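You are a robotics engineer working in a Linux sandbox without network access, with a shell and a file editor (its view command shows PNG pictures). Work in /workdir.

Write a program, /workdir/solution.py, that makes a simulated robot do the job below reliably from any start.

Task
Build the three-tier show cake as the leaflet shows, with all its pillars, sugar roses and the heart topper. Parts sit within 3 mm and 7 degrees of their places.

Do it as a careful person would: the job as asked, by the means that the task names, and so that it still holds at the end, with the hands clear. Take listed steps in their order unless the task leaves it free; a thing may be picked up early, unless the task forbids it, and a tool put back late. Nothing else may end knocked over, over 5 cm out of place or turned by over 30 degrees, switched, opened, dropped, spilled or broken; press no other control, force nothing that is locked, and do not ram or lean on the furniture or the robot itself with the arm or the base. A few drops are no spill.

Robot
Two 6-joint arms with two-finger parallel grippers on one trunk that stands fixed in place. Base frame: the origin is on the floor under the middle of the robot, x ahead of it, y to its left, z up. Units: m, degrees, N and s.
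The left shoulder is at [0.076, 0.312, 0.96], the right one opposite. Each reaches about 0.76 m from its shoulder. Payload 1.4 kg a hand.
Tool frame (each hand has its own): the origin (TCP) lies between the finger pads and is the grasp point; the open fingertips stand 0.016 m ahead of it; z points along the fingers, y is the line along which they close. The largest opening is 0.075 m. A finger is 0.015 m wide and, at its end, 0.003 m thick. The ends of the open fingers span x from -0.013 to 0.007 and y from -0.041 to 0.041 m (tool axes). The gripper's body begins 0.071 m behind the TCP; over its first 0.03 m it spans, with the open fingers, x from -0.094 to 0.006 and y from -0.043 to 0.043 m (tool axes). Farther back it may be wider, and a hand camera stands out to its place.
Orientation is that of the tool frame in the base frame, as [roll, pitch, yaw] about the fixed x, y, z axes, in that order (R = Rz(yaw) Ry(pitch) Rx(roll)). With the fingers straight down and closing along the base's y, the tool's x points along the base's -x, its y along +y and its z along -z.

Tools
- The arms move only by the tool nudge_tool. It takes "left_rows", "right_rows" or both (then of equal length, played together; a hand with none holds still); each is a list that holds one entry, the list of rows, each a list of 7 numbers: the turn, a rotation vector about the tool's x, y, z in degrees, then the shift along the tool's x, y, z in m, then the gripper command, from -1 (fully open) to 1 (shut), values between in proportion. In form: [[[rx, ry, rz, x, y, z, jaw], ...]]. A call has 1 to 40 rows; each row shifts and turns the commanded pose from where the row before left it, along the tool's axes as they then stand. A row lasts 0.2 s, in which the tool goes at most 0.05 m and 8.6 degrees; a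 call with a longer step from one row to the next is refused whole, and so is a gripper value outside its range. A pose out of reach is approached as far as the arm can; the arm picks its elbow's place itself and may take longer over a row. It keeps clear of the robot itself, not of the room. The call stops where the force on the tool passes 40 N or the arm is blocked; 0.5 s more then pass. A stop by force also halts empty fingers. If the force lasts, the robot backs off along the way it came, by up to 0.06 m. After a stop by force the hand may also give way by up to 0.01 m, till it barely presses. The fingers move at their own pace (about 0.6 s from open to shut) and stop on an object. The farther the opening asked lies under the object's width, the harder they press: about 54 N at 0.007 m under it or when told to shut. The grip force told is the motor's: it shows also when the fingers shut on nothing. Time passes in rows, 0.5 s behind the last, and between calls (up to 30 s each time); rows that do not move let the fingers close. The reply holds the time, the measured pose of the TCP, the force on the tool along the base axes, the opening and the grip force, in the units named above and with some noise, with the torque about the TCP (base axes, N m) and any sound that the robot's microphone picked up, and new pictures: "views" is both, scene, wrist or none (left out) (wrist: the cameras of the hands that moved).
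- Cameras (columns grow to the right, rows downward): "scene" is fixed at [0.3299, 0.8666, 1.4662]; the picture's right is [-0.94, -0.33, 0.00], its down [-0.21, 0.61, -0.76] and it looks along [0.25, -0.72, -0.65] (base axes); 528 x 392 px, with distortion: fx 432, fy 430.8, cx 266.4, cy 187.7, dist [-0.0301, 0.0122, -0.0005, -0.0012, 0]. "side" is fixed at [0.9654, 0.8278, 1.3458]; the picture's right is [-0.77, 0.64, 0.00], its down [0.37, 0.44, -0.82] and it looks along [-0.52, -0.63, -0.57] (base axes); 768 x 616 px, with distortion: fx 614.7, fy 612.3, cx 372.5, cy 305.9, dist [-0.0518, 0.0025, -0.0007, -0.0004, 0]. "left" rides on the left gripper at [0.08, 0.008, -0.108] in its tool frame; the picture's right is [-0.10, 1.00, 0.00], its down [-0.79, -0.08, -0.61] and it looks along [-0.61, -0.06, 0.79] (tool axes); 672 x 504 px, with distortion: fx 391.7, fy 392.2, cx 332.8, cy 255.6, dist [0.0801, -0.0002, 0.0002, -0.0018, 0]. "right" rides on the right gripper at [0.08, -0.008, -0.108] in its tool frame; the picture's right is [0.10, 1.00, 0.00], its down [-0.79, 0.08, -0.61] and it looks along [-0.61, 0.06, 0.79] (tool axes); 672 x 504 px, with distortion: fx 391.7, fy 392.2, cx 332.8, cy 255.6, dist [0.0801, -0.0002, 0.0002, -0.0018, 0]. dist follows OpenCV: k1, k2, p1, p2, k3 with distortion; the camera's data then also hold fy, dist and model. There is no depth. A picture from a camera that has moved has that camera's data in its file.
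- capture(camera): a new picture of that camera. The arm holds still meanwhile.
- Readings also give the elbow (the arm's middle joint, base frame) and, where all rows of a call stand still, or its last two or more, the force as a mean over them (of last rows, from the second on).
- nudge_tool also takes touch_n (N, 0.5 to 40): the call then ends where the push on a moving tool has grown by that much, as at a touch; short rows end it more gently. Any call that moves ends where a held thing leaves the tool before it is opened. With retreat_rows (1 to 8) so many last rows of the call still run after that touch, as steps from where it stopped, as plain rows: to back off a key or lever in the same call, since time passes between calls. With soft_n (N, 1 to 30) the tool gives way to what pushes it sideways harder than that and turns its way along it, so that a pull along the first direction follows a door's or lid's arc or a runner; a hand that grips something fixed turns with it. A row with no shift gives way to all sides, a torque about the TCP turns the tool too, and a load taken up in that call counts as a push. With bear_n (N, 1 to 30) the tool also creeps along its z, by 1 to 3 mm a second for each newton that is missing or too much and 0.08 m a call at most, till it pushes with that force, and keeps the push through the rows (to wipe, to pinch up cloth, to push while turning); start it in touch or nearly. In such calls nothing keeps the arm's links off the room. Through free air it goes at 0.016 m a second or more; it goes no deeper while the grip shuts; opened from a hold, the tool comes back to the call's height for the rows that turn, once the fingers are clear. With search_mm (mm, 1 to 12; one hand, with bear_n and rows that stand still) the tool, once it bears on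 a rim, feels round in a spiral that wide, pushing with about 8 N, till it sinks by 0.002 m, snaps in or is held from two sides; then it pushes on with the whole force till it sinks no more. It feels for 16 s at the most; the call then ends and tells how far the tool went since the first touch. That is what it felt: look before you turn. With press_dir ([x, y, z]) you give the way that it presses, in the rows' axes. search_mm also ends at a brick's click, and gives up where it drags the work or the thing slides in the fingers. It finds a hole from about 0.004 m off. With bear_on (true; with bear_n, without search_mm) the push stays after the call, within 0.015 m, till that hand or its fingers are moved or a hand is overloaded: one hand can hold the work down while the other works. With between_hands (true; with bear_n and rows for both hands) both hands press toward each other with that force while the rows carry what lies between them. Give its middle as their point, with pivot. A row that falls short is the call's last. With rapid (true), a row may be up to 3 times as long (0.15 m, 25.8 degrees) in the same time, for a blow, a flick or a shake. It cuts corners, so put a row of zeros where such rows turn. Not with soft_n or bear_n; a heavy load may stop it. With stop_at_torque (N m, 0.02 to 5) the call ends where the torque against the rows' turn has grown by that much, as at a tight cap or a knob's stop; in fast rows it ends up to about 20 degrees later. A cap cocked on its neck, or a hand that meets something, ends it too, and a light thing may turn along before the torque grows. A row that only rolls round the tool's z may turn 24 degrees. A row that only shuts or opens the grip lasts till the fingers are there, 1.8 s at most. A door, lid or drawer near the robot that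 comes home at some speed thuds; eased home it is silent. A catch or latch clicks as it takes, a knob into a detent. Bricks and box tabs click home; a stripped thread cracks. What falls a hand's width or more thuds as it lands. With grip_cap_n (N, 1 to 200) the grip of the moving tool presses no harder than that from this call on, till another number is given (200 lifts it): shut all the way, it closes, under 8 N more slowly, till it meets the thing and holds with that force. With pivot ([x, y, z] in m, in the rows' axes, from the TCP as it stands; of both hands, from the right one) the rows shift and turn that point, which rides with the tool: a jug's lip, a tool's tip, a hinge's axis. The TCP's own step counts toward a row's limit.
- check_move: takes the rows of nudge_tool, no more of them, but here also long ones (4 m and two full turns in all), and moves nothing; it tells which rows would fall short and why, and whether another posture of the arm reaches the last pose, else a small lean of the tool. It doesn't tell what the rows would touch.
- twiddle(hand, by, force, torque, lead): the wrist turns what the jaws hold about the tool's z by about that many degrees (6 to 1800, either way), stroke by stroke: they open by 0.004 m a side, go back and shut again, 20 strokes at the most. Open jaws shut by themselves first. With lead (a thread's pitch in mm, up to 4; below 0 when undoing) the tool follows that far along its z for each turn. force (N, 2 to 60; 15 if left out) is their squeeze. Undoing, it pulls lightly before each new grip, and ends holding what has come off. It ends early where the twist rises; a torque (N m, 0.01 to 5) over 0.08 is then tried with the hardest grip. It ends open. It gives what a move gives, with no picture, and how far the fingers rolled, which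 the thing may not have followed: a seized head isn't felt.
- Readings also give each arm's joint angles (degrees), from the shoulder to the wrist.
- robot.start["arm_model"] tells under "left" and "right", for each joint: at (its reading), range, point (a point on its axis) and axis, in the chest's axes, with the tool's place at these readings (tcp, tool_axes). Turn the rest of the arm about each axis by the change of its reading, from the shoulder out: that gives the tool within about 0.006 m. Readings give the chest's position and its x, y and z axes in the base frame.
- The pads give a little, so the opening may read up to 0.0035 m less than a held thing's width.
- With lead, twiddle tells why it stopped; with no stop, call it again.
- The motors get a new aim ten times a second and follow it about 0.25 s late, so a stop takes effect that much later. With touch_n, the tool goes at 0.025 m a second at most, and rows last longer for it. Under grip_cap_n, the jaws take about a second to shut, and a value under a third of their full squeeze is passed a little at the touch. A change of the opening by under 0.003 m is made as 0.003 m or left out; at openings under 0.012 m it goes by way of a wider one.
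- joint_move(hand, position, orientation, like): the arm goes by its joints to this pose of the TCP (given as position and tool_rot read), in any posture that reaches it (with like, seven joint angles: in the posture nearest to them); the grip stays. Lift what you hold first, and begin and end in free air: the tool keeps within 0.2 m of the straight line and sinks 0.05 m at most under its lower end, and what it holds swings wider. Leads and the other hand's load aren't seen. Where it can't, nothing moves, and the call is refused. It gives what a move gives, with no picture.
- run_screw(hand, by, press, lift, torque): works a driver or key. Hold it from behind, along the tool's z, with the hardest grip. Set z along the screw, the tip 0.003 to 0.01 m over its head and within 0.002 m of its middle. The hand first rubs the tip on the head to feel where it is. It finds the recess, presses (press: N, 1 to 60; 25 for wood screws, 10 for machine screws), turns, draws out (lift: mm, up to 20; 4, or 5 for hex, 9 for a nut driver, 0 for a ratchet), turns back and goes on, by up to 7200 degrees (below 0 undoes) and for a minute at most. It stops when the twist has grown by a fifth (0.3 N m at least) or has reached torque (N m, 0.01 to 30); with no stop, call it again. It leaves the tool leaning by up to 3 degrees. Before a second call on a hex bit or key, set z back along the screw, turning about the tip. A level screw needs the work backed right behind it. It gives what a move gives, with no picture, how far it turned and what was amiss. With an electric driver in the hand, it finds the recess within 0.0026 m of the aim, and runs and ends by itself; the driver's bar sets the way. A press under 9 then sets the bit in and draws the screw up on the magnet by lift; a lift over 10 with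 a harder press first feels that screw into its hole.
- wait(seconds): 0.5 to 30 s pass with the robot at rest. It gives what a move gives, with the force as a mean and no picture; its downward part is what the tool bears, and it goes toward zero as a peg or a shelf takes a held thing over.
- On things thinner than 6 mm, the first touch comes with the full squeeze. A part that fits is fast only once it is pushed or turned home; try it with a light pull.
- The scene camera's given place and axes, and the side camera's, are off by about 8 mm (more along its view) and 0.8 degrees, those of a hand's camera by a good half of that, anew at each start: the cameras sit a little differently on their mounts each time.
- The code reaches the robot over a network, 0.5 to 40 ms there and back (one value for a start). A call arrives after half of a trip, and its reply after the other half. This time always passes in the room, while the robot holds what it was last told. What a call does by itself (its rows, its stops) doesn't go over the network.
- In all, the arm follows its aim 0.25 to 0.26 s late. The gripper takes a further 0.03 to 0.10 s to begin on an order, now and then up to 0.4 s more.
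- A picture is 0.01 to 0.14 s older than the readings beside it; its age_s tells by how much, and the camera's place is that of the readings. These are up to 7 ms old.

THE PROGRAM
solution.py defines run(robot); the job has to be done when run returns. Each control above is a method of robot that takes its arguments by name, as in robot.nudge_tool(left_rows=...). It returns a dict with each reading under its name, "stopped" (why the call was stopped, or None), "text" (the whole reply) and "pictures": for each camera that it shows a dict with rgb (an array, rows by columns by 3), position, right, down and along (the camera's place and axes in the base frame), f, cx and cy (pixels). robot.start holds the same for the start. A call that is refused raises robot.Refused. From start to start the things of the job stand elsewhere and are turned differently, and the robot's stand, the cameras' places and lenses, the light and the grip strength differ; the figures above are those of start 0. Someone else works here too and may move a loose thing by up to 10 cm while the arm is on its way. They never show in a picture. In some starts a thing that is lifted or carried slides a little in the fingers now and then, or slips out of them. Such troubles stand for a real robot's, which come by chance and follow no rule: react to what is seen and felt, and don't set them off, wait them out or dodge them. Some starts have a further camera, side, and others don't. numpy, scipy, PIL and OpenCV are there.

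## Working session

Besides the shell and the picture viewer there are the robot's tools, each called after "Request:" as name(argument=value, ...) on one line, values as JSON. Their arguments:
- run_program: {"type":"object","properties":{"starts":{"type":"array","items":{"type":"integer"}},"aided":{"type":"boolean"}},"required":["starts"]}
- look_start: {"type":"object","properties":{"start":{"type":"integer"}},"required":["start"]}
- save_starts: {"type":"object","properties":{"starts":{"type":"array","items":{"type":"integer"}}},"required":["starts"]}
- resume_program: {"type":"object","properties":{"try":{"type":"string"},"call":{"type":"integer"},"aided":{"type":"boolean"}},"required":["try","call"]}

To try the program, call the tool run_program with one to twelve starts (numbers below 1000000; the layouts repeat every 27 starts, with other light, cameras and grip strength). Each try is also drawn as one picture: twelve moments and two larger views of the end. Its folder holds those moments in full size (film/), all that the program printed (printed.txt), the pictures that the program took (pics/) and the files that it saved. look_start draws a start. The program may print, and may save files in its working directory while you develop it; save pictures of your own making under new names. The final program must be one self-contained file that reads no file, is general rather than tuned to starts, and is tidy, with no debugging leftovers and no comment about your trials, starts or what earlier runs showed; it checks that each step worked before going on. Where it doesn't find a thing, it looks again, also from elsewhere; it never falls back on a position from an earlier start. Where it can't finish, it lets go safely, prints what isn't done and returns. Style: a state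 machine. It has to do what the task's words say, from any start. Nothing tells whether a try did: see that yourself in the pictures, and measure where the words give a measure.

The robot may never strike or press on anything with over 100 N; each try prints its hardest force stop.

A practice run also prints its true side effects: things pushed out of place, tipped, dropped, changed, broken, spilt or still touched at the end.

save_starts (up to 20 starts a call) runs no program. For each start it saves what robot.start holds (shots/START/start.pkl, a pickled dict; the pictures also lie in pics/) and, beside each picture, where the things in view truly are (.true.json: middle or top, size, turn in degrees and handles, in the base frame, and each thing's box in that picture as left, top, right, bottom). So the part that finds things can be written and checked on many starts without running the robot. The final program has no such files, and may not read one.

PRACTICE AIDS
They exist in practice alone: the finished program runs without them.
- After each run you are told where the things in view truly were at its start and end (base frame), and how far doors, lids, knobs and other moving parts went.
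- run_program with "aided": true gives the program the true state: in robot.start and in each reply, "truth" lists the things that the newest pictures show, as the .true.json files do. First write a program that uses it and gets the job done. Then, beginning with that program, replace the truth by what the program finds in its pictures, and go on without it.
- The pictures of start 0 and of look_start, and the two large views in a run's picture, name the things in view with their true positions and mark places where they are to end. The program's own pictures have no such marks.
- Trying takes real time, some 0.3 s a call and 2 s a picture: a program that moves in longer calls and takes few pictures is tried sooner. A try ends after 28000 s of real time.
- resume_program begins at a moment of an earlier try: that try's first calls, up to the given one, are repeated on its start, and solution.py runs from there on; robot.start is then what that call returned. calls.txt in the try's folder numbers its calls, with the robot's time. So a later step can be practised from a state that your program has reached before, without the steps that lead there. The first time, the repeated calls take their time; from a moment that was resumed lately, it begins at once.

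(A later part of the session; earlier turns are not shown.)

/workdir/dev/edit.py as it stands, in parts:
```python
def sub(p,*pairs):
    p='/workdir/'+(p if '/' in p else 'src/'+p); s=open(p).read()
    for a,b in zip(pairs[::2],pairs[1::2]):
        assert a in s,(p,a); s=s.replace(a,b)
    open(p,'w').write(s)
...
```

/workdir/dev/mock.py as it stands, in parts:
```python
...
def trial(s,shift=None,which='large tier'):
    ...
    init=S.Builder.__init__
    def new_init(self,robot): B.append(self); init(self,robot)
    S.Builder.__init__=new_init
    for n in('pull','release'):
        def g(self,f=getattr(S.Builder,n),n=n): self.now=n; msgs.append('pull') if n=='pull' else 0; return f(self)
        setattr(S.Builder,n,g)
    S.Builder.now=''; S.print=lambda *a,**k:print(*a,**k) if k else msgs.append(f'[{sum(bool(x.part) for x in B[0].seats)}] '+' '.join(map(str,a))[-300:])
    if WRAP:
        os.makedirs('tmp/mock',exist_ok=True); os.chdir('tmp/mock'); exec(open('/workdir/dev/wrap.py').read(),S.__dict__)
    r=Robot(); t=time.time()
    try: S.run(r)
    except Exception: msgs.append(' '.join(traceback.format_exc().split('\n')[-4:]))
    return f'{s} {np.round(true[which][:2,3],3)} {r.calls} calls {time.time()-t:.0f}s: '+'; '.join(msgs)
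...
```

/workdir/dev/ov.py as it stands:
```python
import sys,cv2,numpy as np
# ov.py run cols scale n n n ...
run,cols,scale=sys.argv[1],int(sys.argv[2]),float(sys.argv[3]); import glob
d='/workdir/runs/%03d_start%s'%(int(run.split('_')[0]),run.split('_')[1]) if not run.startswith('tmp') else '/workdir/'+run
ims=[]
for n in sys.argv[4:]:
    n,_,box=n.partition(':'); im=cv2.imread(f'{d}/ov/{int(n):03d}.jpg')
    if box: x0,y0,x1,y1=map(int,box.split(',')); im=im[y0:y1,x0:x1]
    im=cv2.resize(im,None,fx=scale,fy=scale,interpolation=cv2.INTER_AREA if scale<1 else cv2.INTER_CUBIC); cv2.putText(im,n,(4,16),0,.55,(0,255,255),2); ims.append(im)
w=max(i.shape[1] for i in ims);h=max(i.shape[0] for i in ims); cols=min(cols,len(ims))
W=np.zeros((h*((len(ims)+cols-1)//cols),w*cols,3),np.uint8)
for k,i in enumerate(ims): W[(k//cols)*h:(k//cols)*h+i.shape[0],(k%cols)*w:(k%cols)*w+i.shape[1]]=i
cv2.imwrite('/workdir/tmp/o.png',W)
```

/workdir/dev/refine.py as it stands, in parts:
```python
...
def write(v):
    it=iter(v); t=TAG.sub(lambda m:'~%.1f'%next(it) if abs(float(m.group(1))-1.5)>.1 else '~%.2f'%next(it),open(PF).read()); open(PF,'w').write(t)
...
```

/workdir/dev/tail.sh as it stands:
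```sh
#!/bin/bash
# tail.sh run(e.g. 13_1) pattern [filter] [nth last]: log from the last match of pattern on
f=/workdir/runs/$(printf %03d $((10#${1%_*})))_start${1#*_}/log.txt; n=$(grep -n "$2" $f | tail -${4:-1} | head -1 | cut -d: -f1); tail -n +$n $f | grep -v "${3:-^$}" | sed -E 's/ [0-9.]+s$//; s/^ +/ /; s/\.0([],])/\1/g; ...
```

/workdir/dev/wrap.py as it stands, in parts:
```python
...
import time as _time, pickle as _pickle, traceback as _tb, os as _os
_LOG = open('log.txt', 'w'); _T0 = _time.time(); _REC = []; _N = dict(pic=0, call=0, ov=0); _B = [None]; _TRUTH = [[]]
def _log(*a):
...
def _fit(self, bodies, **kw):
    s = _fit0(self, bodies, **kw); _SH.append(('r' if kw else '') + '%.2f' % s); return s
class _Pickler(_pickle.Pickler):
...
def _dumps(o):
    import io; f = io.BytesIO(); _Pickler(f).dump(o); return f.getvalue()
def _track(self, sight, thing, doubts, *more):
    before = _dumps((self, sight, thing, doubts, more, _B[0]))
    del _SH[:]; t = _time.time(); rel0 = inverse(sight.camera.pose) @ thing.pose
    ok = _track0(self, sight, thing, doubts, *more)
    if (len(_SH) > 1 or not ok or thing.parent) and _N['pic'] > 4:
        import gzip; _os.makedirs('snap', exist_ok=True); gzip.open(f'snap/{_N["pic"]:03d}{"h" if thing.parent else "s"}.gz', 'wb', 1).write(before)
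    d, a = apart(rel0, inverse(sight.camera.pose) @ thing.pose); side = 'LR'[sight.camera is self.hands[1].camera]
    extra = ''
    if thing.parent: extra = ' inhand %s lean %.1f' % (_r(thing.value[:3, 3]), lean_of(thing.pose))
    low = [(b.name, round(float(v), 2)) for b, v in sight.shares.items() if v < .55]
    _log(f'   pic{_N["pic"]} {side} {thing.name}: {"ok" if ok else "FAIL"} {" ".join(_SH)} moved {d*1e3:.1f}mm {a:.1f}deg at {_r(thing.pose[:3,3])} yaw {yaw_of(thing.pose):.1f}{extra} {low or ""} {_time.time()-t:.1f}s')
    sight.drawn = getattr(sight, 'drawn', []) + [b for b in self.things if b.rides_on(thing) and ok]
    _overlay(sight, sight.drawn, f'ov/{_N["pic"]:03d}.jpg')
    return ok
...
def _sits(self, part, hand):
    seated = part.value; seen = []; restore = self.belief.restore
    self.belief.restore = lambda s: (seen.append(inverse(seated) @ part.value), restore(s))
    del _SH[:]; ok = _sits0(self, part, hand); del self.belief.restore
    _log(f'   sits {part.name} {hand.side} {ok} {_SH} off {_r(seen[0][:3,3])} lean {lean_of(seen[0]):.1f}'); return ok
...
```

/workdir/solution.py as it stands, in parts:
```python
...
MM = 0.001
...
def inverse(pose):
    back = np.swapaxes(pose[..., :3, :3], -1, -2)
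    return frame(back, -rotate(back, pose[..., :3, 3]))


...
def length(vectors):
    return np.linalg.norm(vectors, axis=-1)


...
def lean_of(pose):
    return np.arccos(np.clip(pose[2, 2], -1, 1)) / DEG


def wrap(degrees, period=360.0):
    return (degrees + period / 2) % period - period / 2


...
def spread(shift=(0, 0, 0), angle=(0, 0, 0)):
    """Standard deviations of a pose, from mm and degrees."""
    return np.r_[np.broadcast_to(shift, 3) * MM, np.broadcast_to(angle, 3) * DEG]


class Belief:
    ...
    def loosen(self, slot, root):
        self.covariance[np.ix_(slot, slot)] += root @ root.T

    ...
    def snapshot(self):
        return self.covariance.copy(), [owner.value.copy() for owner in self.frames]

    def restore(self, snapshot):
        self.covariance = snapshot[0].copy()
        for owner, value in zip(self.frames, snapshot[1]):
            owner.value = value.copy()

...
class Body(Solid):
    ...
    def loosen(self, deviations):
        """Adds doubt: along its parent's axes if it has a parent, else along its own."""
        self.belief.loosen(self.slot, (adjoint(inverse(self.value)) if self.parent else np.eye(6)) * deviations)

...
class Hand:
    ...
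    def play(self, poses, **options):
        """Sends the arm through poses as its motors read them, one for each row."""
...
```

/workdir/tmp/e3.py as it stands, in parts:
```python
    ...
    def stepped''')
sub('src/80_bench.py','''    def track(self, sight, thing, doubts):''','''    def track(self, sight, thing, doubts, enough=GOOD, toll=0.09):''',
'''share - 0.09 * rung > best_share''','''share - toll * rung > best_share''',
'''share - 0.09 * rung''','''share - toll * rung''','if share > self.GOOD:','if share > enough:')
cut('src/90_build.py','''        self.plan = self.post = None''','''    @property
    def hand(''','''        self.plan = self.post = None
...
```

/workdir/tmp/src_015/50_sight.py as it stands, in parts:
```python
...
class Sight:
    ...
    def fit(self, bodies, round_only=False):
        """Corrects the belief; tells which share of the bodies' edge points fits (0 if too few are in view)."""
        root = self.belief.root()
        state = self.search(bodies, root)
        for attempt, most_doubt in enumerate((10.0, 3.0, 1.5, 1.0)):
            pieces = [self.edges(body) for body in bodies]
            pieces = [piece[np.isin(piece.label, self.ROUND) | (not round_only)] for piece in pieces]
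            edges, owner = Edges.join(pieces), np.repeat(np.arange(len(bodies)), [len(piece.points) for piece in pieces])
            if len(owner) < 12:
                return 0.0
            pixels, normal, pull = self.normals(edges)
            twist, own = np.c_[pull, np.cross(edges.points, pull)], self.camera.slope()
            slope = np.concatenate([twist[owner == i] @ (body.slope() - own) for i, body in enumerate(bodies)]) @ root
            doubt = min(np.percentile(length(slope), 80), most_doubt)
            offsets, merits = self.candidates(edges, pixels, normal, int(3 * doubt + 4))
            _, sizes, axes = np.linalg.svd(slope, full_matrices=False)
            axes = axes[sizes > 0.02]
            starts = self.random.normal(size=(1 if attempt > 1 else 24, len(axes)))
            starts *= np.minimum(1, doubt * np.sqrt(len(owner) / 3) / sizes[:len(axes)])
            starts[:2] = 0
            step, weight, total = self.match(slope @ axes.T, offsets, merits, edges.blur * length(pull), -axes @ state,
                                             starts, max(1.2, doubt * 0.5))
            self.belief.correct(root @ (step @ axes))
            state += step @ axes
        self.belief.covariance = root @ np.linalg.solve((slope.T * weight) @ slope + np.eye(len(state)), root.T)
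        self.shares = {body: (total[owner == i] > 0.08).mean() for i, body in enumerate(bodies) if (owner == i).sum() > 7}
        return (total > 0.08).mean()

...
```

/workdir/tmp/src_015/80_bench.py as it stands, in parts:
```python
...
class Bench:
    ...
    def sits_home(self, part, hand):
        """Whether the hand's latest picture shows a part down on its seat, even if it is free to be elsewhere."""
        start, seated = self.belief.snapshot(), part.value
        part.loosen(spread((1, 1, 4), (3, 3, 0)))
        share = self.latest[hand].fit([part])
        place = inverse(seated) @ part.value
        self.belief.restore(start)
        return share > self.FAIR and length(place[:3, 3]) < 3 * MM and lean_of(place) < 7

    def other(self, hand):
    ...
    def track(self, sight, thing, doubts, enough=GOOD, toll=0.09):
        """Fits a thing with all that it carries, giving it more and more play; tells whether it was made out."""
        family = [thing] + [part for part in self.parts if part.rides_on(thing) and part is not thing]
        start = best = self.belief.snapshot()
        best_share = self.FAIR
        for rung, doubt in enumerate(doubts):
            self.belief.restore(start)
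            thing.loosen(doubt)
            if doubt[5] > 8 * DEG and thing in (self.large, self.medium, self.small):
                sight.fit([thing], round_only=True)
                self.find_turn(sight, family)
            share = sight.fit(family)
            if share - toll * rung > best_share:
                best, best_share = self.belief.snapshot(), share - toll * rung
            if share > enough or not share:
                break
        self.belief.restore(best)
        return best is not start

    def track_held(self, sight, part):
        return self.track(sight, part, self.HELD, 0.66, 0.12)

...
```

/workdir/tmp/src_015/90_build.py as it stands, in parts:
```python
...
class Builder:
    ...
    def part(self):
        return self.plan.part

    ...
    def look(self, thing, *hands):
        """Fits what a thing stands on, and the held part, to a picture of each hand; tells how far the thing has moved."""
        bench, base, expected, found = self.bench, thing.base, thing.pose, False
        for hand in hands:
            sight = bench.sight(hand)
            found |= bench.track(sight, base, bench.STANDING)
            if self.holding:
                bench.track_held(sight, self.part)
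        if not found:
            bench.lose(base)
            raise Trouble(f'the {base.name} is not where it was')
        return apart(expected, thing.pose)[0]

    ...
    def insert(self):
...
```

```bash
cd /workdir && python3 dev/ov.py 15_0 2 0.75 182 183 180 181; dev/tail.sh 15_0 "== carry" "      c" | head -50
```

```text
== carry [1005s c529] 
== align [1026s c531] 
 pic181 R large tier: ok 0.94 moved 1.3mm 0.1deg at [611.4,30.6,740] yaw -4.6 
 pic181 R heart: ok 0.89 moved 1.7mm 0.2deg at [614,32.5,1096.6] yaw -3.8 inhand [38.2,-0.1,17.1] lean 0.4 
 pic182 L large tier: FAIL 0.00 moved 0.0mm 0.0deg at [611.6,30.5,740] yaw -4.6 
 pic182 L heart: ok 0.91 moved 0.3mm 0.4deg at [614.1,33.2,1097.4] yaw -3.9 inhand [38.2,0.2,17.2] lean 0.6 
 settle 4 calls miss [1.1,0.6,-0.5] 0.3deg
 pic183 R large tier: ok 0.94 moved 0.2mm 0.0deg at [611.6,30.4,740] yaw -4.6 
 pic183 R heart: ok 0.92 moved 0.5mm 0.1deg at [611.2,30.2,1086.6] yaw -4.4 inhand [38.2,0.2,17.2] lean 0.4 
 pic184 L large tier: ok 0.97 moved 1.2mm 0.1deg at [611.7,30.4,740] yaw -4.6 
 pic184 L heart: ok 0.90 moved 0.2mm 0.2deg at [611.5,30.2,1086.9] yaw -4.6 inhand [38.1,0.2,17.5] lean 0.5 
 truth [0.608,0.034,1.103] -94.0 tilt 1 [1.064,1.142]
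== insert [1039s c539] 
 settle 1 calls miss [0.3,-0.4,0.3] 0.3deg
 pic185 R large tier: ok 0.97 moved 0.3mm 0.0deg at [611.8,30.2,740] yaw -4.6 
 pic185 R heart: ok 0.85 moved 0.4mm 0.3deg at [612.3,30.2,1056.9] yaw -4.2 inhand [38.1,0.2,17.2] lean 0.2 
 truth [0.61,0.034,1.074] -93.0 tilt 1 [1.035,1.113]
== release [1052s c544] 
 settle 0 calls miss [0.2,0.3,0.2] 0.2deg
 truth [0.609,0.034,1.074] -93.0 tilt 0 [1.035,1.112]
== check [1058s c547] 
 pic186 R large tier: ok 0.95 moved 0.1mm 0.0deg at [612,30.1,740] yaw -4.6 
 sits heart right True ['0.90'] off [0,0.4,-0.2] lean 0.5
== choose [1060s c548] 
== finish [1060s c548] 
END 14
```

View /workdir/tmp/o.png

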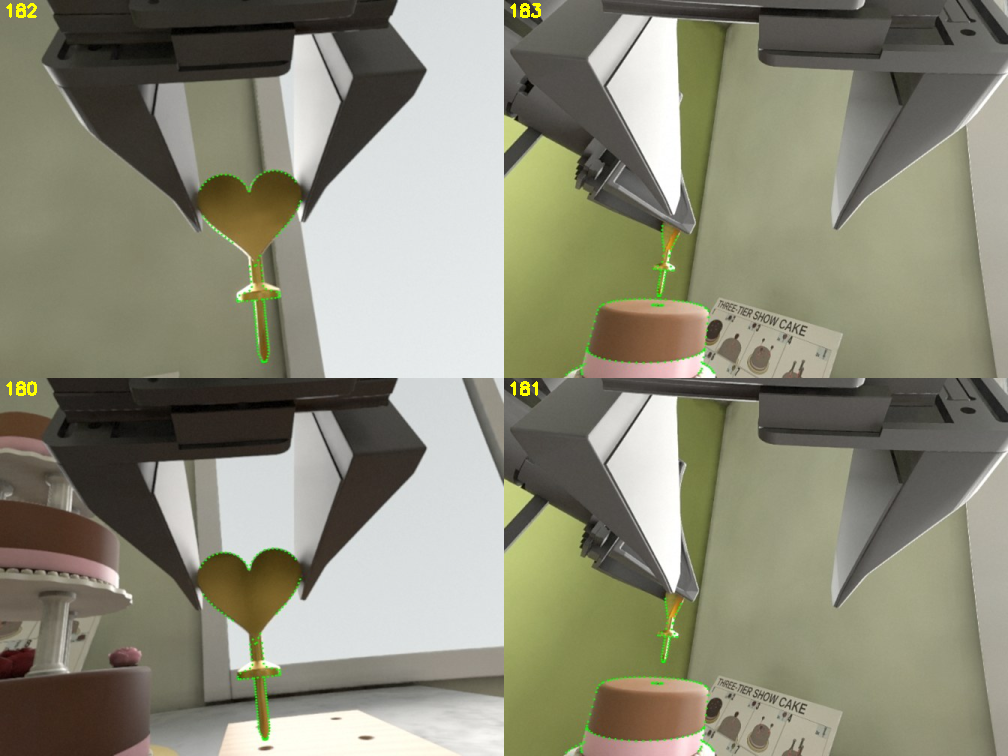

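```bash
cd /workdir && cat > tmp/e1.py <<'EOF'
import sys; sys.path.insert(0,'/workdir/dev')
from edit import *
sub('50_sight.py','''tells which share of the bodies' edge points fits (0 if too few are in view)."""''','''tells which share of the bodies' edge points fits (None if too few are in view)."""''',
'''            if len(owner) < 12:
                return 0.0
''','''            if len(owner) < 12:
                return None
''')
sub('80_bench.py','''        part.loosen(spread((1, 1, 4), (3, 3, 0)))
        share = self.latest[hand].fit([part])
        place = inverse(seated) @ part.value
        self.belief.restore(start)
        return share > self.FAIR and length(place[:3, 3]) < 3 * MM and lean_of(place) < 7
''','''        part.loosen(spread((0, 0, 2.5), (1, 1, 0)))
        share = self.latest[hand].fit([part]) or 0.0
        place = inverse(seated) @ part.value
        self.belief.restore(start)
        return share > self.FAIR and length(place[:3, 3]) < 2.5 * MM and lean_of(place) < 7
''',
'''giving it more and more play; tells whether it was made out."""''',
'''giving it more and more play.

        Tells whether it was made out, or None if the picture doesn't show its place.
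        """''',
'''            share = sight.fit(family)
            if share - toll * rung > best_share:
                best, best_share = self.belief.snapshot(), share - toll * rung
            if share > enough or not share:
                break
        self.belief.restore(best)
        return best is not start
''','''            share = sight.fit(family)
            if (share or 0.0) - toll * rung > best_share:
                best, best_share = self.belief.snapshot(), share - toll * rung
            if share is None or share > enough:
                break
        self.belief.restore(best)
        return None if share is None and rung == 0 else best is not start
''')
sub('90_build.py','''        bench, base, expected, found = self.bench, thing.base, thing.pose, False
        for hand in hands:
            sight = bench.sight(hand)
            found |= bench.track(sight, base, bench.STANDING)
            if self.holding:
                bench.track_held(sight, self.part)
        if not found:
''','''        bench, base, expected, found = self.bench, thing.base, thing.pose, []
        for hand in hands:
            sight = bench.sight(hand)
            found.append(bench.track(sight, base, bench.STANDING))
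            if self.holding:
                bench.track_held(sight, self.part)
        if False in found and True not in found:
''')
sub('dev/wrap.py',"'%.2f' % s","'%.2f' % (s or 0)",'{"ok" if ok else "FAIL"}','{"ok" if ok else "unseen" if ok is None else "FAIL"}','if (len(_SH) > 1 or not ok or thing.parent)','if (len(_SH) > 1 or ok is False or thing.parent)',
"""    seated = part.value; seen = []; restore""","""    import gzip; gzip.open(f'snap/{_N["pic"]:03d}c.gz', 'wb', 1).write(_dumps((self, self.latest[hand], part, None, None, _B[0])))
    seated = part.value; seen = []; restore""")
EOF
python3 tmp/e1.py && mkdir -p tmp/mock/snap && sed -i "s/^_LOG = open('log.txt', 'w');/_os.makedirs('snap', exist_ok=True); _LOG = open('log.txt', 'w');/" dev/wrap.py && WRAP=1 python3 -u dev/mock.py 7 8 && dev/build.sh dev/wrap.py && wc solution.py
```

```text
7 [0.596 0.026] 263 calls 78s: [14] the cake is built; [14] placed 14/14, 434 calls, 171 pictures, 78 s
  2060  12048 102639 solution.py
```

Request:
run_program(starts=[6,8,9,11,12,14,15,16,17,18,19,21], aided=true)

```text
start 6: the program ran to its end; ended at 698 s after 508 calls; force stops 0; side effects: none; picture: runs/016_start6/film.png
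truly, at the start (base frame, m): large dummy tier middle [0.596, 0.032, 0.783], turned -84.0 degrees; medium dummy tier middle [0.615, 0.406, 0.803], turned -98.0 degrees; small dummy tier middle [0.547, -0.369, 0.798], turned -53.0 degrees; long pillar middle [0.472, 0.273, 0.794], turned 90.0 degrees; short pillar middle [0.472, 0.217, 0.786], turned 90.0 degrees; long pillar middle [0.53, 0.273, 0.794], turned 90.0 degrees; short pillar middle [0.53, 0.217, 0.786], turned 90.0 degrees; long pillar middle [0.588, 0.273, 0.794], turned 90.0 degrees; short pillar middle [0.588, 0.217, 0.786], turned 90.0 degrees; pink sugar rose middle [0.472, -0.213, 0.774], turned -120.0 degrees; pink sugar rose middle [0.53, -0.157, 0.774], turned 140.0 degrees; pink sugar rose middle [0.588, -0.213, 0.774], turned -20.0 degrees; red sugar rose middle [0.472, -0.157, 0.778], turned 90.0 degrees; yellow sugar rose middle [0.53, -0.213, 0.774], turned -70.0 degrees; heart topper middle [0.588, -0.157, 0.793], turned -90.0 degrees; wooden riser middle [0.547, -0.369, 0.758], turned 102.0 degrees
truly, at the end (base frame, m): large dummy tier middle [0.596, 0.032, 0.783], turned -84.0 degrees; medium dummy tier middle [0.596, 0.032, 0.916], turned -84.0 degrees; small dummy tier middle [0.596, 0.033, 1.023], turned -84.0 degrees; long pillar middle [0.642, 0.036, 0.845], turned 96.0 degrees; short pillar middle [0.63, 0.036, 0.965], turned 94.0 degrees; long pillar middle [0.569, 0.07, 0.845], turned 96.0 degrees; short pillar middle [0.576, 0.06, 0.965], turned 97.0 degrees; long pillar middle [0.577, -0.01, 0.845], turned 97.0 degrees; short pillar middle [0.582, 0.001, 0.965], turned 96.0 degrees; pink sugar rose middle [0.642, -0.031, 0.825], turned -114.0 degrees; pink sugar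 rose middle [0.629, 0.104, 0.825], turned 147.0 degrees; pink sugar rose middle [0.519, 0.025, 0.825], turned -13.0 degrees; red sugar rose middle [0.597, 0.033, 0.829], turned 96.0 degrees; yellow sugar rose middle [0.596, 0.033, 0.953], turned -65.0 degrees; heart topper middle [0.596, 0.034, 1.074], turned -83.0 degrees; wooden riser middle [0.547, -0.369, 0.758], turned 103.0 degrees
the cake is built
placed 14/14, 508 calls, 171 pictures, 1002 s

start 8: the program ran to its end; ended at 1056 s after 922 calls; force stops 0; side effects: show mid is still touched; picture: runs/016_start8/film.png
truly, at the start (base frame, m): large dummy tier middle [0.606, 0.017, 0.783], turned -87.0 degrees; medium dummy tier middle [0.631, 0.398, 0.803], turned -93.0 degrees; small dummy tier middle [0.53, -0.316, 0.798], turned -94.0 degrees; long pillar middle [0.446, 0.251, 0.794], turned 92.0 degrees; short pillar middle [0.448, 0.195, 0.786], turned 92.0 degrees; long pillar middle [0.504, 0.253, 0.794], turned 92.0 degrees; short pillar middle [0.506, 0.197, 0.786], turned 92.0 degrees; long pillar middle [0.562, 0.255, 0.794], turned 92.0 degrees; short pillar middle [0.564, 0.199, 0.786], turned 92.0 degrees; pink sugar rose middle [0.472, -0.213, 0.774], turned -120.0 degrees; pink sugar rose middle [0.53, -0.157, 0.774], turned 140.0 degrees; pink sugar rose middle [0.588, -0.213, 0.774], turned -20.0 degrees; red sugar rose middle [0.472, -0.157, 0.778], turned 90.0 degrees; yellow sugar rose middle [0.53, -0.213, 0.774], turned -70.0 degrees; heart topper middle [0.588, -0.157, 0.793], turned -90.0 degrees; wooden riser middle [0.53, -0.316, 0.758], turned 61.0 degrees
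truly, at the end (base frame, m): large dummy tier middle [0.606, 0.017, 0.783], turned -87.0 degrees; medium dummy tier middle [0.609, 0.016, 0.92], turned -87.0 degrees; small dummy tier middle [0.53, -0.316, 0.798], turned -94.0 degrees; long pillar middle [0.652, 0.02, 0.845], turned 91.0 degrees; short pillar middle [0.448, 0.195, 0.786], turned 92.0 degrees; long pillar middle [0.581, 0.056, 0.845], turned 92.0 degrees; short pillar middle [0.506, 0.197, 0.786], turned 92.0 degrees; long pillar middle [0.585, -0.024, 0.845], turned 93.0 degrees; short pillar middle [0.564, 0.199, 0.786], turned 92.0 degrees; pink sugar rose middle [0.649, -0.048, 0.825], turned -117.0 degrees; pink sugar rose middle [0.643, 0.087, 0.825], turned 143.0 degrees; pink sugar rose middle [0.529, 0.014, 0.825], turned -19.0 degrees; red sugar rose middle [0.607, 0.018, 0.829], turned 93.0 degrees; yellow sugar rose middle [0.53, -0.213, 0.774], turned -70.0 degrees; heart topper middle [0.588, -0.156, 0.793], turned -90.0 degrees; flower rack middle [0.53, -0.185, 0.758], turned -90.0 degrees
the medium tier does not go in
the medium tier does not go in
the medium tier does not go in
the medium tier does not go in
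the medium tier does not go in
the medium tier does not go in
not done: medium tier, yellow rose, short pillar, short pillar, short pillar, small tier, heart
placed 7/14, 922 calls, 309 pictures, 1816 s

start 9: the program ran to its end; ended at 376 s after 268 calls; force stops 0; side effects: none; picture: runs/016_start9/film.png
truly, at the start (base frame, m): large dummy tier middle [0.591, 0.043, 0.783], turned -92.0 degrees; medium dummy tier middle [0.448, 0.429, 0.803], turned -81.0 degrees; small dummy tier middle [0.676, -0.356, 0.798], turned -96.0 degrees; long pillar middle [0.472, 0.273, 0.794], turned 90.0 degrees; short pillar middle [0.472, 0.217, 0.786], turned 90.0 degrees; long pillar middle [0.53, 0.273, 0.794], turned 90.0 degrees; short pillar middle [0.53, 0.217, 0.786], turned 90.0 degrees; long pillar middle [0.588, 0.273, 0.794], turned 90.0 degrees; short pillar middle [0.588, 0.217, 0.786], turned 90.0 degrees; pink sugar rose middle [0.465, -0.196, 0.774], turned -120.0 degrees; pink sugar rose middle [0.522, -0.14, 0.774], turned 140.0 degrees; pink sugar rose middle [0.581, -0.196, 0.774], turned -20.0 degrees; red sugar rose middle [0.464, -0.14, 0.778], turned 90.0 degrees; yellow sugar rose middle [0.523, -0.196, 0.774], turned -70.0 degrees; heart topper middle [0.58, -0.14, 0.793], turned -90.0 degrees; wooden riser middle [0.448, 0.429, 0.758], turned 74.0 degrees
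truly, at the end (base frame, m): large dummy tier middle [0.591, 0.043, 0.783], turned -92.0 degrees; medium dummy tier middle [0.477, 0.418, 0.805], turned -83.0 degrees; small dummy tier middle [0.676, -0.356, 0.798], turned -96.0 degrees; long pillar middle [0.638, 0.04, 0.845], turned 88.0 degrees; short pillar middle [0.472, 0.217, 0.786], turned 90.0 degrees; long pillar middle [0.57, 0.083, 0.845], turned 87.0 degrees; short pillar middle [0.53, 0.217, 0.786], turned 90.0 degrees; long pillar middle [0.566, 0.003, 0.845], turned 87.0 degrees; short pillar middle [0.588, 0.217, 0.786], turned 90.0 degrees; pink sugar rose middle [0.628, -0.026, 0.825], turned -121.0 degrees; pink sugar rose middle [0.634, 0.108, 0.825], turned 139.0 degrees; pink sugar rose middle [0.513, 0.047, 0.825], turned -22.0 degrees; red sugar rose middle [0.592, 0.043, 0.829], turned 87.0 degrees; yellow sugar rose middle [0.523, -0.196, 0.774], turned -70.0 degrees; heart topper middle [0.58, -0.14, 0.793], turned -90.0 degrees; wooden riser middle [0.447, 0.43, 0.758], turned 74.0 degrees
the left arm stopped: stopped in row 4 (left hand): the held thing left the tool; the commanded pose is now the measured one
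not done: medium tier, yellow rose, short pillar, short pillar, short pillar, small tier, heart
placed 7/14, 268 calls, 93 pictures, 569 s

start 11: the program ran to its end; ended at 748 s after 577 calls; force stops 0; side effects: none; picture: runs/016_start11/film.png
truly, at the start (base frame, m): large dummy tier middle [0.601, 0.036, 0.783], turned -84.0 degrees; medium dummy tier middle [0.638, 0.463, 0.803], turned -71.0 degrees; small dummy tier middle [0.492, -0.35, 0.798], turned -94.0 degrees; long pillar middle [0.472, 0.273, 0.794], turned 90.0 degrees; short pillar middle [0.472, 0.217, 0.786], turned 90.0 degrees; long pillar middle [0.53, 0.273, 0.794], turned 90.0 degrees; short pillar middle [0.53, 0.217, 0.786], turned 90.0 degrees; long pillar middle [0.588, 0.273, 0.794], turned 90.0 degrees; short pillar middle [0.588, 0.217, 0.786], turned 90.0 degrees; pink sugar rose middle [0.472, -0.213, 0.774], turned -120.0 degrees; pink sugar rose middle [0.53, -0.157, 0.774], turned 140.0 degrees; pink sugar rose middle [0.588, -0.213, 0.774], turned -20.0 degrees; red sugar rose middle [0.472, -0.157, 0.778], turned 90.0 degrees; yellow sugar rose middle [0.53, -0.213, 0.774], turned -70.0 degrees; heart topper middle [0.588, -0.157, 0.793], turned -90.0 degrees; wooden riser middle [0.492, -0.35, 0.758], turned 61.0 degrees
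truly, at the end (base frame, m): large dummy tier middle [0.601, 0.036, 0.783], turned -84.0 degrees; medium dummy tier middle [0.602, 0.036, 0.916], turned -84.0 degrees; small dummy tier middle [0.601, 0.036, 1.023], turned -84.0 degrees; long pillar middle [0.648, 0.04, 0.845], turned 94.0 degrees; short pillar middle [0.635, 0.039, 0.965], turned 93.0 degrees; long pillar middle [0.575, 0.073, 0.845], turned 95.0 degrees; short pillar middle [0.581, 0.063, 0.965], turned 97.0 degrees; long pillar middle [0.583, -0.007, 0.845], turned 99.0 degrees; short pillar middle [0.588, 0.005, 0.965], turned 100.0 degrees; pink sugar rose middle [0.647, -0.028, 0.825], turned -115.0 degrees; pink sugar rose middle [0.634, 0.107, 0.825], turned 147.0 degrees; pink sugar rose middle [0.524, 0.029, 0.825], turned -15.0 degrees; red sugar rose middle [0.602, 0.036, 0.829], turned 96.0 degrees; yellow sugar rose middle [0.602, 0.037, 0.953], turned -64.0 degrees; heart topper middle [0.601, 0.036, 1.074], turned -83.0 degrees; wooden riser middle [0.491, -0.351, 0.758], turned 61.0 degrees
the cake is built
placed 14/14, 577 calls, 185 pictures, 1067 s

start 12: the program ran to its end; ended at 957 s after 853 calls; force stops 0; side effects: show mid is still touched; picture: runs/016_start12/film.png
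truly, at the start (base frame, m): large dummy tier middle [0.559, 0.043, 0.783], turned -88.0 degrees; medium dummy tier middle [0.526, 0.44, 0.803], turned -100.0 degrees; small dummy tier middle [0.448, -0.297, 0.798], turned -87.0 degrees; long pillar middle [0.472, 0.273, 0.794], turned 90.0 degrees; short pillar middle [0.472, 0.217, 0.786], turned 90.0 degrees; long pillar middle [0.53, 0.273, 0.794], turned 90.0 degrees; short pillar middle [0.53, 0.217, 0.786], turned 90.0 degrees; long pillar middle [0.588, 0.273, 0.794], turned 90.0 degrees; short pillar middle [0.588, 0.217, 0.786], turned 90.0 degrees; pink sugar rose middle [0.471, -0.193, 0.774], turned -117.0 degrees; pink sugar rose middle [0.526, -0.134, 0.774], turned 143.0 degrees; pink sugar rose middle [0.587, -0.187, 0.774], turned -17.0 degrees; red sugar rose middle [0.468, -0.137, 0.778], turned 93.0 degrees; yellow sugar rose middle [0.529, -0.19, 0.774], turned -67.0 degrees; heart topper middle [0.584, -0.131, 0.793], turned -87.0 degrees; wooden riser middle [0.448, -0.297, 0.758], turned 68.0 degrees
truly, at the end (base frame, m): large dummy tier middle [0.559, 0.043, 0.783], turned -88.0 degrees; medium dummy tier middle [0.563, 0.042, 0.921], turned -87.0 degrees; small dummy tier middle [0.448, -0.297, 0.798], turned -87.0 degrees; long pillar middle [0.605, 0.045, 0.845], turned 92.0 degrees; short pillar middle [0.472, 0.217, 0.786], turned 90.0 degrees; long pillar middle [0.535, 0.082, 0.845], turned 93.0 degrees; short pillar middle [0.53, 0.217, 0.786], turned 90.0 degrees; long pillar middle [0.538, 0.002, 0.845], turned 94.0 degrees; short pillar middle [0.588, 0.217, 0.786], turned 90.0 degrees; pink sugar rose middle [0.601, -0.022, 0.825], turned -118.0 degrees; pink sugar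 rose middle [0.596, 0.113, 0.825], turned 143.0 degrees; pink sugar rose middle [0.481, 0.041, 0.825], turned -14.0 degrees; red sugar rose middle [0.559, 0.044, 0.829], turned 92.0 degrees; yellow sugar rose middle [0.529, -0.19, 0.774], turned -67.0 degrees; heart topper middle [0.584, -0.131, 0.793], turned -87.0 degrees; flower rack middle [0.527, -0.162, 0.758], turned -87.0 degrees
the medium tier does not go in
the medium tier does not go in
the medium tier does not go in
the medium tier does not go in
the medium tier does not go in
the medium tier does not go in
not done: medium tier, yellow rose, short pillar, short pillar, short pillar, small tier, heart
placed 7/14, 853 calls, 317 pictures, 1826 s

start 14: the program ran to its end; ended at 737 s after 540 calls; force stops 0; side effects: none; picture: runs/016_start14/film.png
truly, at the start (base frame, m): large dummy tier middle [0.627, 0.018, 0.783], turned -91.0 degrees; medium dummy tier middle [0.474, 0.42, 0.803], turned -95.0 degrees; small dummy tier middle [0.469, -0.363, 0.798], turned -59.0 degrees; long pillar middle [0.462, 0.253, 0.794], turned 91.0 degrees; short pillar middle [0.462, 0.197, 0.786], turned 91.0 degrees; long pillar middle [0.52, 0.254, 0.794], turned 91.0 degrees; short pillar middle [0.52, 0.198, 0.786], turned 91.0 degrees; long pillar middle [0.578, 0.255, 0.794], turned 91.0 degrees; short pillar middle [0.578, 0.199, 0.786], turned 91.0 degrees; pink sugar rose middle [0.472, -0.213, 0.774], turned -120.0 degrees; pink sugar rose middle [0.53, -0.157, 0.774], turned 140.0 degrees; pink sugar rose middle [0.588, -0.213, 0.774], turned -20.0 degrees; red sugar rose middle [0.472, -0.157, 0.778], turned 90.0 degrees; yellow sugar rose middle [0.53, -0.213, 0.774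], turned -70.0 degrees; heart topper middle [0.588, -0.157, 0.793], turned -90.0 degrees; wooden riser middle [0.469, -0.363, 0.758], turned 96.0 degrees
truly, at the end (base frame, m): large dummy tier middle [0.627, 0.018, 0.783], turned -91.0 degrees; medium dummy tier middle [0.627, 0.017, 0.916], turned -91.0 degrees; small dummy tier middle [0.627, 0.017, 1.023], turned -91.0 degrees; long pillar middle [0.674, 0.017, 0.845], turned 89.0 degrees; short pillar middle [0.661, 0.017, 0.965], turned 38.0 degrees; long pillar middle [0.605, 0.058, 0.845], turned 89.0 degrees; short pillar middle [0.61, 0.046, 0.965], turned 89.0 degrees; long pillar middle [0.604, -0.022, 0.845], turned 89.0 degrees; short pillar middle [0.61, -0.012, 0.965], turned 116.0 degrees; pink sugar rose middle [0.666, -0.05, 0.825], turned -120.0 degrees; pink sugar rose middle [0.668, 0.085, 0.825], turned 144.0 degrees; pink sugar rose middle [0.55, 0.019, 0.825], turned -21.0 degrees; red sugar rose middle [0.627, 0.018, 0.829], turned 89.0 degrees; yellow sugar rose middle [0.627, 0.018, 0.953], turned -72.0 degrees; heart topper middle [0.628, 0.018, 1.074], turned -90.0 degrees; wooden riser middle [0.468, -0.363, 0.758], turned 96.0 degrees
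the cake is built
placed 14/14, 540 calls, 183 pictures, 1082 s

start 15: the program ran to its end; ended at 739 s after 536 calls; force stops 0; side effects: none; picture: runs/016_start15/film.png
truly, at the start (base frame, m): large dummy tier middle [0.587, 0.028, 0.783], turned -96.0 degrees; medium dummy tier middle [0.464, 0.422, 0.803], turned -92.0 degrees; small dummy tier middle [0.449, -0.335, 0.798], turned -52.0 degrees; long pillar middle [0.472, 0.273, 0.794], turned 90.0 degrees; short pillar middle [0.472, 0.217, 0.786], turned 90.0 degrees; long pillar middle [0.53, 0.273, 0.794], turned 90.0 degrees; short pillar middle [0.53, 0.217, 0.786], turned 90.0 degrees; long pillar middle [0.588, 0.273, 0.794], turned 90.0 degrees; short pillar middle [0.588, 0.217, 0.786], turned 90.0 degrees; pink sugar rose middle [0.472, -0.213, 0.774], turned -120.0 degrees; pink sugar rose middle [0.53, -0.157, 0.774], turned 140.0 degrees; pink sugar rose middle [0.588, -0.213, 0.774], turned -20.0 degrees; red sugar rose middle [0.472, -0.157, 0.778], turned 90.0 degrees; yellow sugar rose middle [0.53, -0.213, 0.774], turned -70.0 degrees; heart topper middle [0.588, -0.157, 0.793], turned -90.0 degrees; wooden riser middle [0.449, -0.335, 0.758], turned 103.0 degrees
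truly, at the end (base frame, m): large dummy tier middle [0.587, 0.028, 0.783], turned -96.0 degrees; medium dummy tier middle [0.586, 0.027, 0.916], turned -95.0 degrees; small dummy tier middle [0.586, 0.028, 1.023], turned -96.0 degrees; long pillar middle [0.633, 0.023, 0.845], turned 84.0 degrees; short pillar middle [0.62, 0.024, 0.965], turned 85.0 degrees; long pillar middle [0.568, 0.069, 0.845], turned 84.0 degrees; short pillar middle [0.572, 0.058, 0.965], turned 84.0 degrees; long pillar middle [0.56, -0.01, 0.845], turned 84.0 degrees; short pillar middle [0.566, -0.001, 0.965], turned 85.0 degrees; pink sugar rose middle [0.62, -0.043, 0.825], turned -125.0 degrees; pink sugar rose middle [0.633, 0.091, 0.825], turned 135.0 degrees; pink sugar rose middle [0.509, 0.036, 0.825], turned -24.0 degrees; red sugar rose middle [0.587, 0.029, 0.829], turned 84.0 degrees; yellow sugar rose middle [0.587, 0.028, 0.953], turned -54.0 degrees; heart topper middle [0.585, 0.028, 1.074], turned -95.0 degrees; wooden riser middle [0.449, -0.335, 0.758], turned 104.0 degrees
the cake is built
placed 14/14, 536 calls, 177 pictures, 1145 s

start 16: the program ran to its end; ended at 734 s after 554 calls; force stops 0; side effects: none; picture: runs/016_start16/film.png
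truly, at the start (base frame, m): large dummy tier middle [0.617, 0.034, 0.783], turned -88.0 degrees; medium dummy tier middle [0.615, 0.462, 0.803], turned -96.0 degrees; small dummy tier middle [0.639, -0.354, 0.798], turned -90.0 degrees; long pillar middle [0.472, 0.273, 0.794], turned 90.0 degrees; short pillar middle [0.472, 0.217, 0.786], turned 90.0 degrees; long pillar middle [0.53, 0.273, 0.794], turned 90.0 degrees; short pillar middle [0.53, 0.217, 0.786], turned 90.0 degrees; long pillar middle [0.588, 0.273, 0.794], turned 90.0 degrees; short pillar middle [0.588, 0.217, 0.786], turned 90.0 degrees; pink sugar rose middle [0.434, -0.208, 0.774], turned -119.0 degrees; pink sugar rose middle [0.491, -0.152, 0.774], turned 141.0 degrees; pink sugar rose middle [0.55, -0.207, 0.774], turned -19.0 degrees; red sugar rose middle [0.433, -0.152, 0.778], turned 91.0 degrees; yellow sugar rose middle [0.492, -0.208, 0.774], turned -69.0 degrees; heart topper middle [0.549, -0.151, 0.793], turned -89.0 degrees; flower rack middle [0.491, -0.18, 0.758], turned -89.0 degrees
truly, at the end (base frame, m): large dummy tier middle [0.617, 0.034, 0.783], turned -88.0 degrees; medium dummy tier middle [0.616, 0.034, 0.916], turned -88.0 degrees; small dummy tier middle [0.616, 0.034, 1.023], turned -88.0 degrees; long pillar middle [0.663, 0.036, 0.845], turned 92.0 degrees; short pillar middle [0.65, 0.035, 0.965], turned 101.0 degrees; long pillar middle [0.592, 0.073, 0.845], turned 92.0 degrees; short pillar middle [0.598, 0.063, 0.965], turned 92.0 degrees; long pillar middle [0.595, -0.007, 0.845], turned 91.0 degrees; short pillar middle [0.6, 0.003, 0.965], turned 116.0 degrees; pink sugar rose middle [0.658, -0.031, 0.825], turned -82.0 degrees; pink sugar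 rose middle [0.653, 0.103, 0.825], turned 150.0 degrees; pink sugar rose middle [0.54, 0.032, 0.825], turned -19.0 degrees; red sugar rose middle [0.616, 0.035, 0.829], turned 92.0 degrees; yellow sugar rose middle [0.616, 0.034, 0.953], turned -70.0 degrees; heart topper middle [0.616, 0.034, 1.074], turned -88.0 degrees; flower rack middle [0.491, -0.179, 0.758], turned -89.0 degrees
the cake is built
placed 14/14, 554 calls, 188 pictures, 1166 s

start 17: the program ran to its end; ended at 92 s after 64 calls; force stops 0; side effects: show pink1 is still touched; picture: runs/016_start17/film.png
truly, at the start (base frame, m): large dummy tier middle [0.582, 0.02, 0.783], turned -87.0 degrees; medium dummy tier middle [0.557, 0.427, 0.803], turned -97.0 degrees; small dummy tier middle [0.491, -0.364, 0.798], turned -83.0 degrees; long pillar middle [0.472, 0.256, 0.794], turned 93.0 degrees; short pillar middle [0.475, 0.2, 0.786], turned 93.0 degrees; long pillar middle [0.529, 0.259, 0.794], turned 93.0 degrees; short pillar middle [0.533, 0.203, 0.786], turned 93.0 degrees; long pillar middle [0.587, 0.262, 0.794], turned 93.0 degrees; short pillar middle [0.59, 0.206, 0.786], turned 93.0 degrees; pink sugar rose middle [0.472, -0.213, 0.774], turned -120.0 degrees; pink sugar rose middle [0.53, -0.157, 0.774], turned 140.0 degrees; pink sugar rose middle [0.588, -0.213, 0.774], turned -20.0 degrees; red sugar rose middle [0.472, -0.157, 0.778], turned 90.0 degrees; yellow sugar rose middle [0.53, -0.213, 0.774], turned -70.0 degrees; heart topper middle [0.588, -0.157, 0.793], turned -90.0 degrees; wooden riser middle [0.491, -0.364, 0.758], turned 72.0 degrees
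truly, at the end (base frame, m): large dummy tier middle [0.582, 0.02, 0.783], turned -87.0 degrees; medium dummy tier middle [0.557, 0.427, 0.803], turned -97.0 degrees; small dummy tier middle [0.491, -0.364, 0.798], turned -83.0 degrees; long pillar middle [0.472, 0.256, 0.794], turned 93.0 degrees; short pillar middle [0.475, 0.2, 0.786], turned 93.0 degrees; long pillar middle [0.529, 0.259, 0.794], turned 93.0 degrees; short pillar middle [0.533, 0.203, 0.786], turned 93.0 degrees; long pillar middle [0.587, 0.262, 0.794], turned 93.0 degrees; short pillar middle [0.59, 0.206, 0.786], turned 93.0 degrees; pink sugar rose middle [0.613, 0.086, 0.892], turned -109.0 degrees; pink sugar rose middle [0.53, -0.157, 0.774], turned 140.0 degrees; pink sugar rose middle [0.588, -0.213, 0.774], turned -20.0 degrees; red sugar rose middle [0.583, 0.02, 0.829], turned 93.0 degrees; yellow sugar rose middle [0.53, -0.213, 0.774], turned -70.0 degrees; heart topper middle [0.588, -0.157, 0.793], turned -90.0 degrees; pillar rack middle [0.531, 0.231, 0.758], turned -87.0 degrees
a pose lies out of the right arm's reach
a pose lies out of the right arm's reach
the right arm finds no clear way
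a pose lies out of the right arm's reach
a pose lies out of the right arm's reach
a pose lies out of the right arm's reach
not done: pink rose, pink rose, pink rose, long pillar, long pillar, long pillar, medium tier, yellow rose, short pillar, short pillar, short pillar, small tier, heart
placed 1/14, 64 calls, 26 pictures, 185 s

start 18: the program ran to its end; ended at 737 s after 555 calls; force stops 0; side effects: none; picture: runs/016_start18/film.png
truly, at the start (base frame, m): large dummy tier middle [0.612, 0.041, 0.783], turned -86.0 degrees; medium dummy tier middle [0.54, 0.451, 0.803], turned -35.0 degrees; small dummy tier middle [0.518, -0.345, 0.798], turned -55.0 degrees; long pillar middle [0.472, 0.273, 0.794], turned 90.0 degrees; short pillar middle [0.472, 0.217, 0.786], turned 90.0 degrees; long pillar middle [0.53, 0.273, 0.794], turned 90.0 degrees; short pillar middle [0.53, 0.217, 0.786], turned 90.0 degrees; long pillar middle [0.588, 0.273, 0.794], turned 90.0 degrees; short pillar middle [0.588, 0.217, 0.786], turned 90.0 degrees; pink sugar rose middle [0.491, -0.197, 0.774], turned -117.0 degrees; pink sugar rose middle [0.545, -0.138, 0.774], turned 143.0 degrees; pink sugar rose middle [0.606, -0.191, 0.774], turned -17.0 degrees; red sugar rose middle [0.487, -0.142, 0.778], turned 93.0 degrees; yellow sugar rose middle [0.548, -0.194, 0.774], turned -67.0 degrees; heart topper middle [0.603, -0.135, 0.793], turned -87.0 degrees; wooden riser middle [0.518, -0.345, 0.758], turned 100.0 degrees
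truly, at the end (base frame, m): large dummy tier middle [0.612, 0.041, 0.783], turned -86.0 degrees; medium dummy tier middle [0.612, 0.041, 0.916], turned -86.0 degrees; small dummy tier middle [0.613, 0.04, 1.023], turned -86.0 degrees; long pillar middle [0.658, 0.044, 0.845], turned 95.0 degrees; short pillar middle [0.647, 0.042, 0.965], turned 102.0 degrees; long pillar middle [0.586, 0.079, 0.845], turned 94.0 degrees; short pillar middle [0.594, 0.068, 0.965], turned 94.0 degrees; long pillar middle [0.592, -0.001, 0.845], turned 93.0 degrees; short pillar middle [0.598, 0.01, 0.965], turned 96.0 degrees; pink sugar rose middle [0.655, -0.023, 0.825], turned -115.0 degrees; pink sugar rose middle [0.647, 0.111, 0.825], turned 145.0 degrees; pink sugar rose middle [0.534, 0.036, 0.825], turned -16.0 degrees; red sugar rose middle [0.612, 0.042, 0.829], turned 94.0 degrees; yellow sugar rose middle [0.613, 0.041, 0.953], turned -68.0 degrees; heart topper middle [0.614, 0.041, 1.074], turned -87.0 degrees; wooden riser middle [0.518, -0.344, 0.758], turned 101.0 degrees
the cake is built
placed 14/14, 555 calls, 181 pictures, 1088 s

start 19: the program ran to its end; ended at 662 s after 478 calls; force stops 0; side effects: none; picture: runs/016_start19/film.png
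truly, at the start (base frame, m): large dummy tier middle [0.593, 0.033, 0.783], turned -93.0 degrees; medium dummy tier middle [0.505, 0.448, 0.803], turned -46.0 degrees; small dummy tier middle [0.552, -0.357, 0.798], turned -70.0 degrees; long pillar middle [0.472, 0.273, 0.794], turned 90.0 degrees; short pillar middle [0.472, 0.217, 0.786], turned 90.0 degrees; long pillar middle [0.53, 0.273, 0.794], turned 90.0 degrees; short pillar middle [0.53, 0.217, 0.786], turned 90.0 degrees; long pillar middle [0.588, 0.273, 0.794], turned 90.0 degrees; short pillar middle [0.588, 0.217, 0.786], turned 90.0 degrees; pink sugar rose middle [0.454, -0.207, 0.774], turned -122.0 degrees; pink sugar rose middle [0.514, -0.153, 0.774], turned 138.0 degrees; pink sugar rose middle [0.57, -0.211, 0.774], turned -22.0 degrees; red sugar rose middle [0.456, -0.151, 0.778], turned 88.0 degrees; yellow sugar rose middle [0.512, -0.209, 0.774], turned -72.0 degrees; heart topper middle [0.572, -0.156, 0.793], turned -92.0 degrees; wooden riser middle [0.505, 0.448, 0.758], turned 109.0 degrees
truly, at the end (base frame, m): large dummy tier middle [0.593, 0.033, 0.783], turned -93.0 degrees; medium dummy tier middle [0.594, 0.032, 0.916], turned -93.0 degrees; small dummy tier middle [0.594, 0.033, 1.023], turned -94.0 degrees; long pillar middle [0.639, 0.03, 0.845], turned 86.0 degrees; short pillar middle [0.628, 0.031, 0.965], turned 100.0 degrees; long pillar middle [0.573, 0.074, 0.845], turned 86.0 degrees; short pillar middle [0.578, 0.063, 0.965], turned 87.0 degrees; long pillar middle [0.568, -0.006, 0.845], turned 86.0 degrees; short pillar middle [0.575, 0.004, 0.965], turned 86.0 degrees; pink sugar rose middle [0.628, -0.037, 0.825], turned -124.0 degrees; pink sugar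 rose middle [0.637, 0.098, 0.825], turned 138.0 degrees; pink sugar rose middle [0.515, 0.038, 0.825], turned -23.0 degrees; red sugar rose middle [0.593, 0.034, 0.829], turned 86.0 degrees; yellow sugar rose middle [0.594, 0.033, 0.953], turned -73.0 degrees; heart topper middle [0.595, 0.033, 1.074], turned -94.0 degrees; wooden riser middle [0.505, 0.448, 0.758], turned 109.0 degrees
the cake is built
placed 14/14, 478 calls, 163 pictures, 978 s

start 21: the program ran to its end; ended at 744 s after 563 calls; force stops 0; side effects: none; picture: runs/016_start21/film.png
truly, at the start (base frame, m): large dummy tier middle [0.584, 0.023, 0.783], turned -85.0 degrees; medium dummy tier middle [0.638, 0.434, 0.803], turned -91.0 degrees; small dummy tier middle [0.636, -0.35, 0.798], turned -64.0 degrees; long pillar middle [0.435, 0.259, 0.794], turned 93.0 degrees; short pillar middle [0.439, 0.203, 0.786], turned 93.0 degrees; long pillar middle [0.493, 0.262, 0.794], turned 93.0 degrees; short pillar middle [0.497, 0.206, 0.786], turned 93.0 degrees; long pillar middle [0.551, 0.266, 0.794], turned 93.0 degrees; short pillar middle [0.554, 0.21, 0.786], turned 93.0 degrees; pink sugar rose middle [0.472, -0.213, 0.774], turned -120.0 degrees; pink sugar rose middle [0.53, -0.157, 0.774], turned 140.0 degrees; pink sugar rose middle [0.588, -0.213, 0.774], turned -20.0 degrees; red sugar rose middle [0.472, -0.157, 0.778], turned 90.0 degrees; yellow sugar rose middle [0.53, -0.213, 0.774], turned -70.0 degrees; heart topper middle [0.588, -0.157, 0.793], turned -90.0 degrees; pillar rack middle [0.495, 0.234, 0.758], turned -87.0 degrees
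truly, at the end (base frame, m): large dummy tier middle [0.584, 0.023, 0.783], turned -85.0 degrees; medium dummy tier middle [0.583, 0.022, 0.916], turned -85.0 degrees; small dummy tier middle [0.583, 0.023, 1.023], turned -85.0 degrees; long pillar middle [0.629, 0.027, 0.845], turned 95.0 degrees; short pillar middle [0.617, 0.025, 0.965], turned 142.0 degrees; long pillar middle [0.557, 0.06, 0.845], turned 95.0 degrees; short pillar middle [0.564, 0.05, 0.965], turned 114.0 degrees; long pillar middle [0.564, -0.02, 0.845], turned 96.0 degrees; short pillar middle [0.569, -0.009, 0.965], turned 99.0 degrees; pink sugar rose middle [0.617, 0.094, 0.825], turned -99.0 degrees; pink sugar rose middle [0.629, -0.04, 0.825], turned 146.0 degrees; pink sugar rose middle [0.506, 0.016, 0.825], turned -15.0 degrees; red sugar rose middle [0.583, 0.024, 0.829], turned 95.0 degrees; yellow sugar rose middle [0.583, 0.022, 0.953], turned -65.0 degrees; heart topper middle [0.583, 0.023, 1.074], turned -85.0 degrees; pillar rack middle [0.495, 0.234, 0.758], turned -87.0 degrees
the cake is built
placed 14/14, 563 calls, 184 pictures, 1117 s
```

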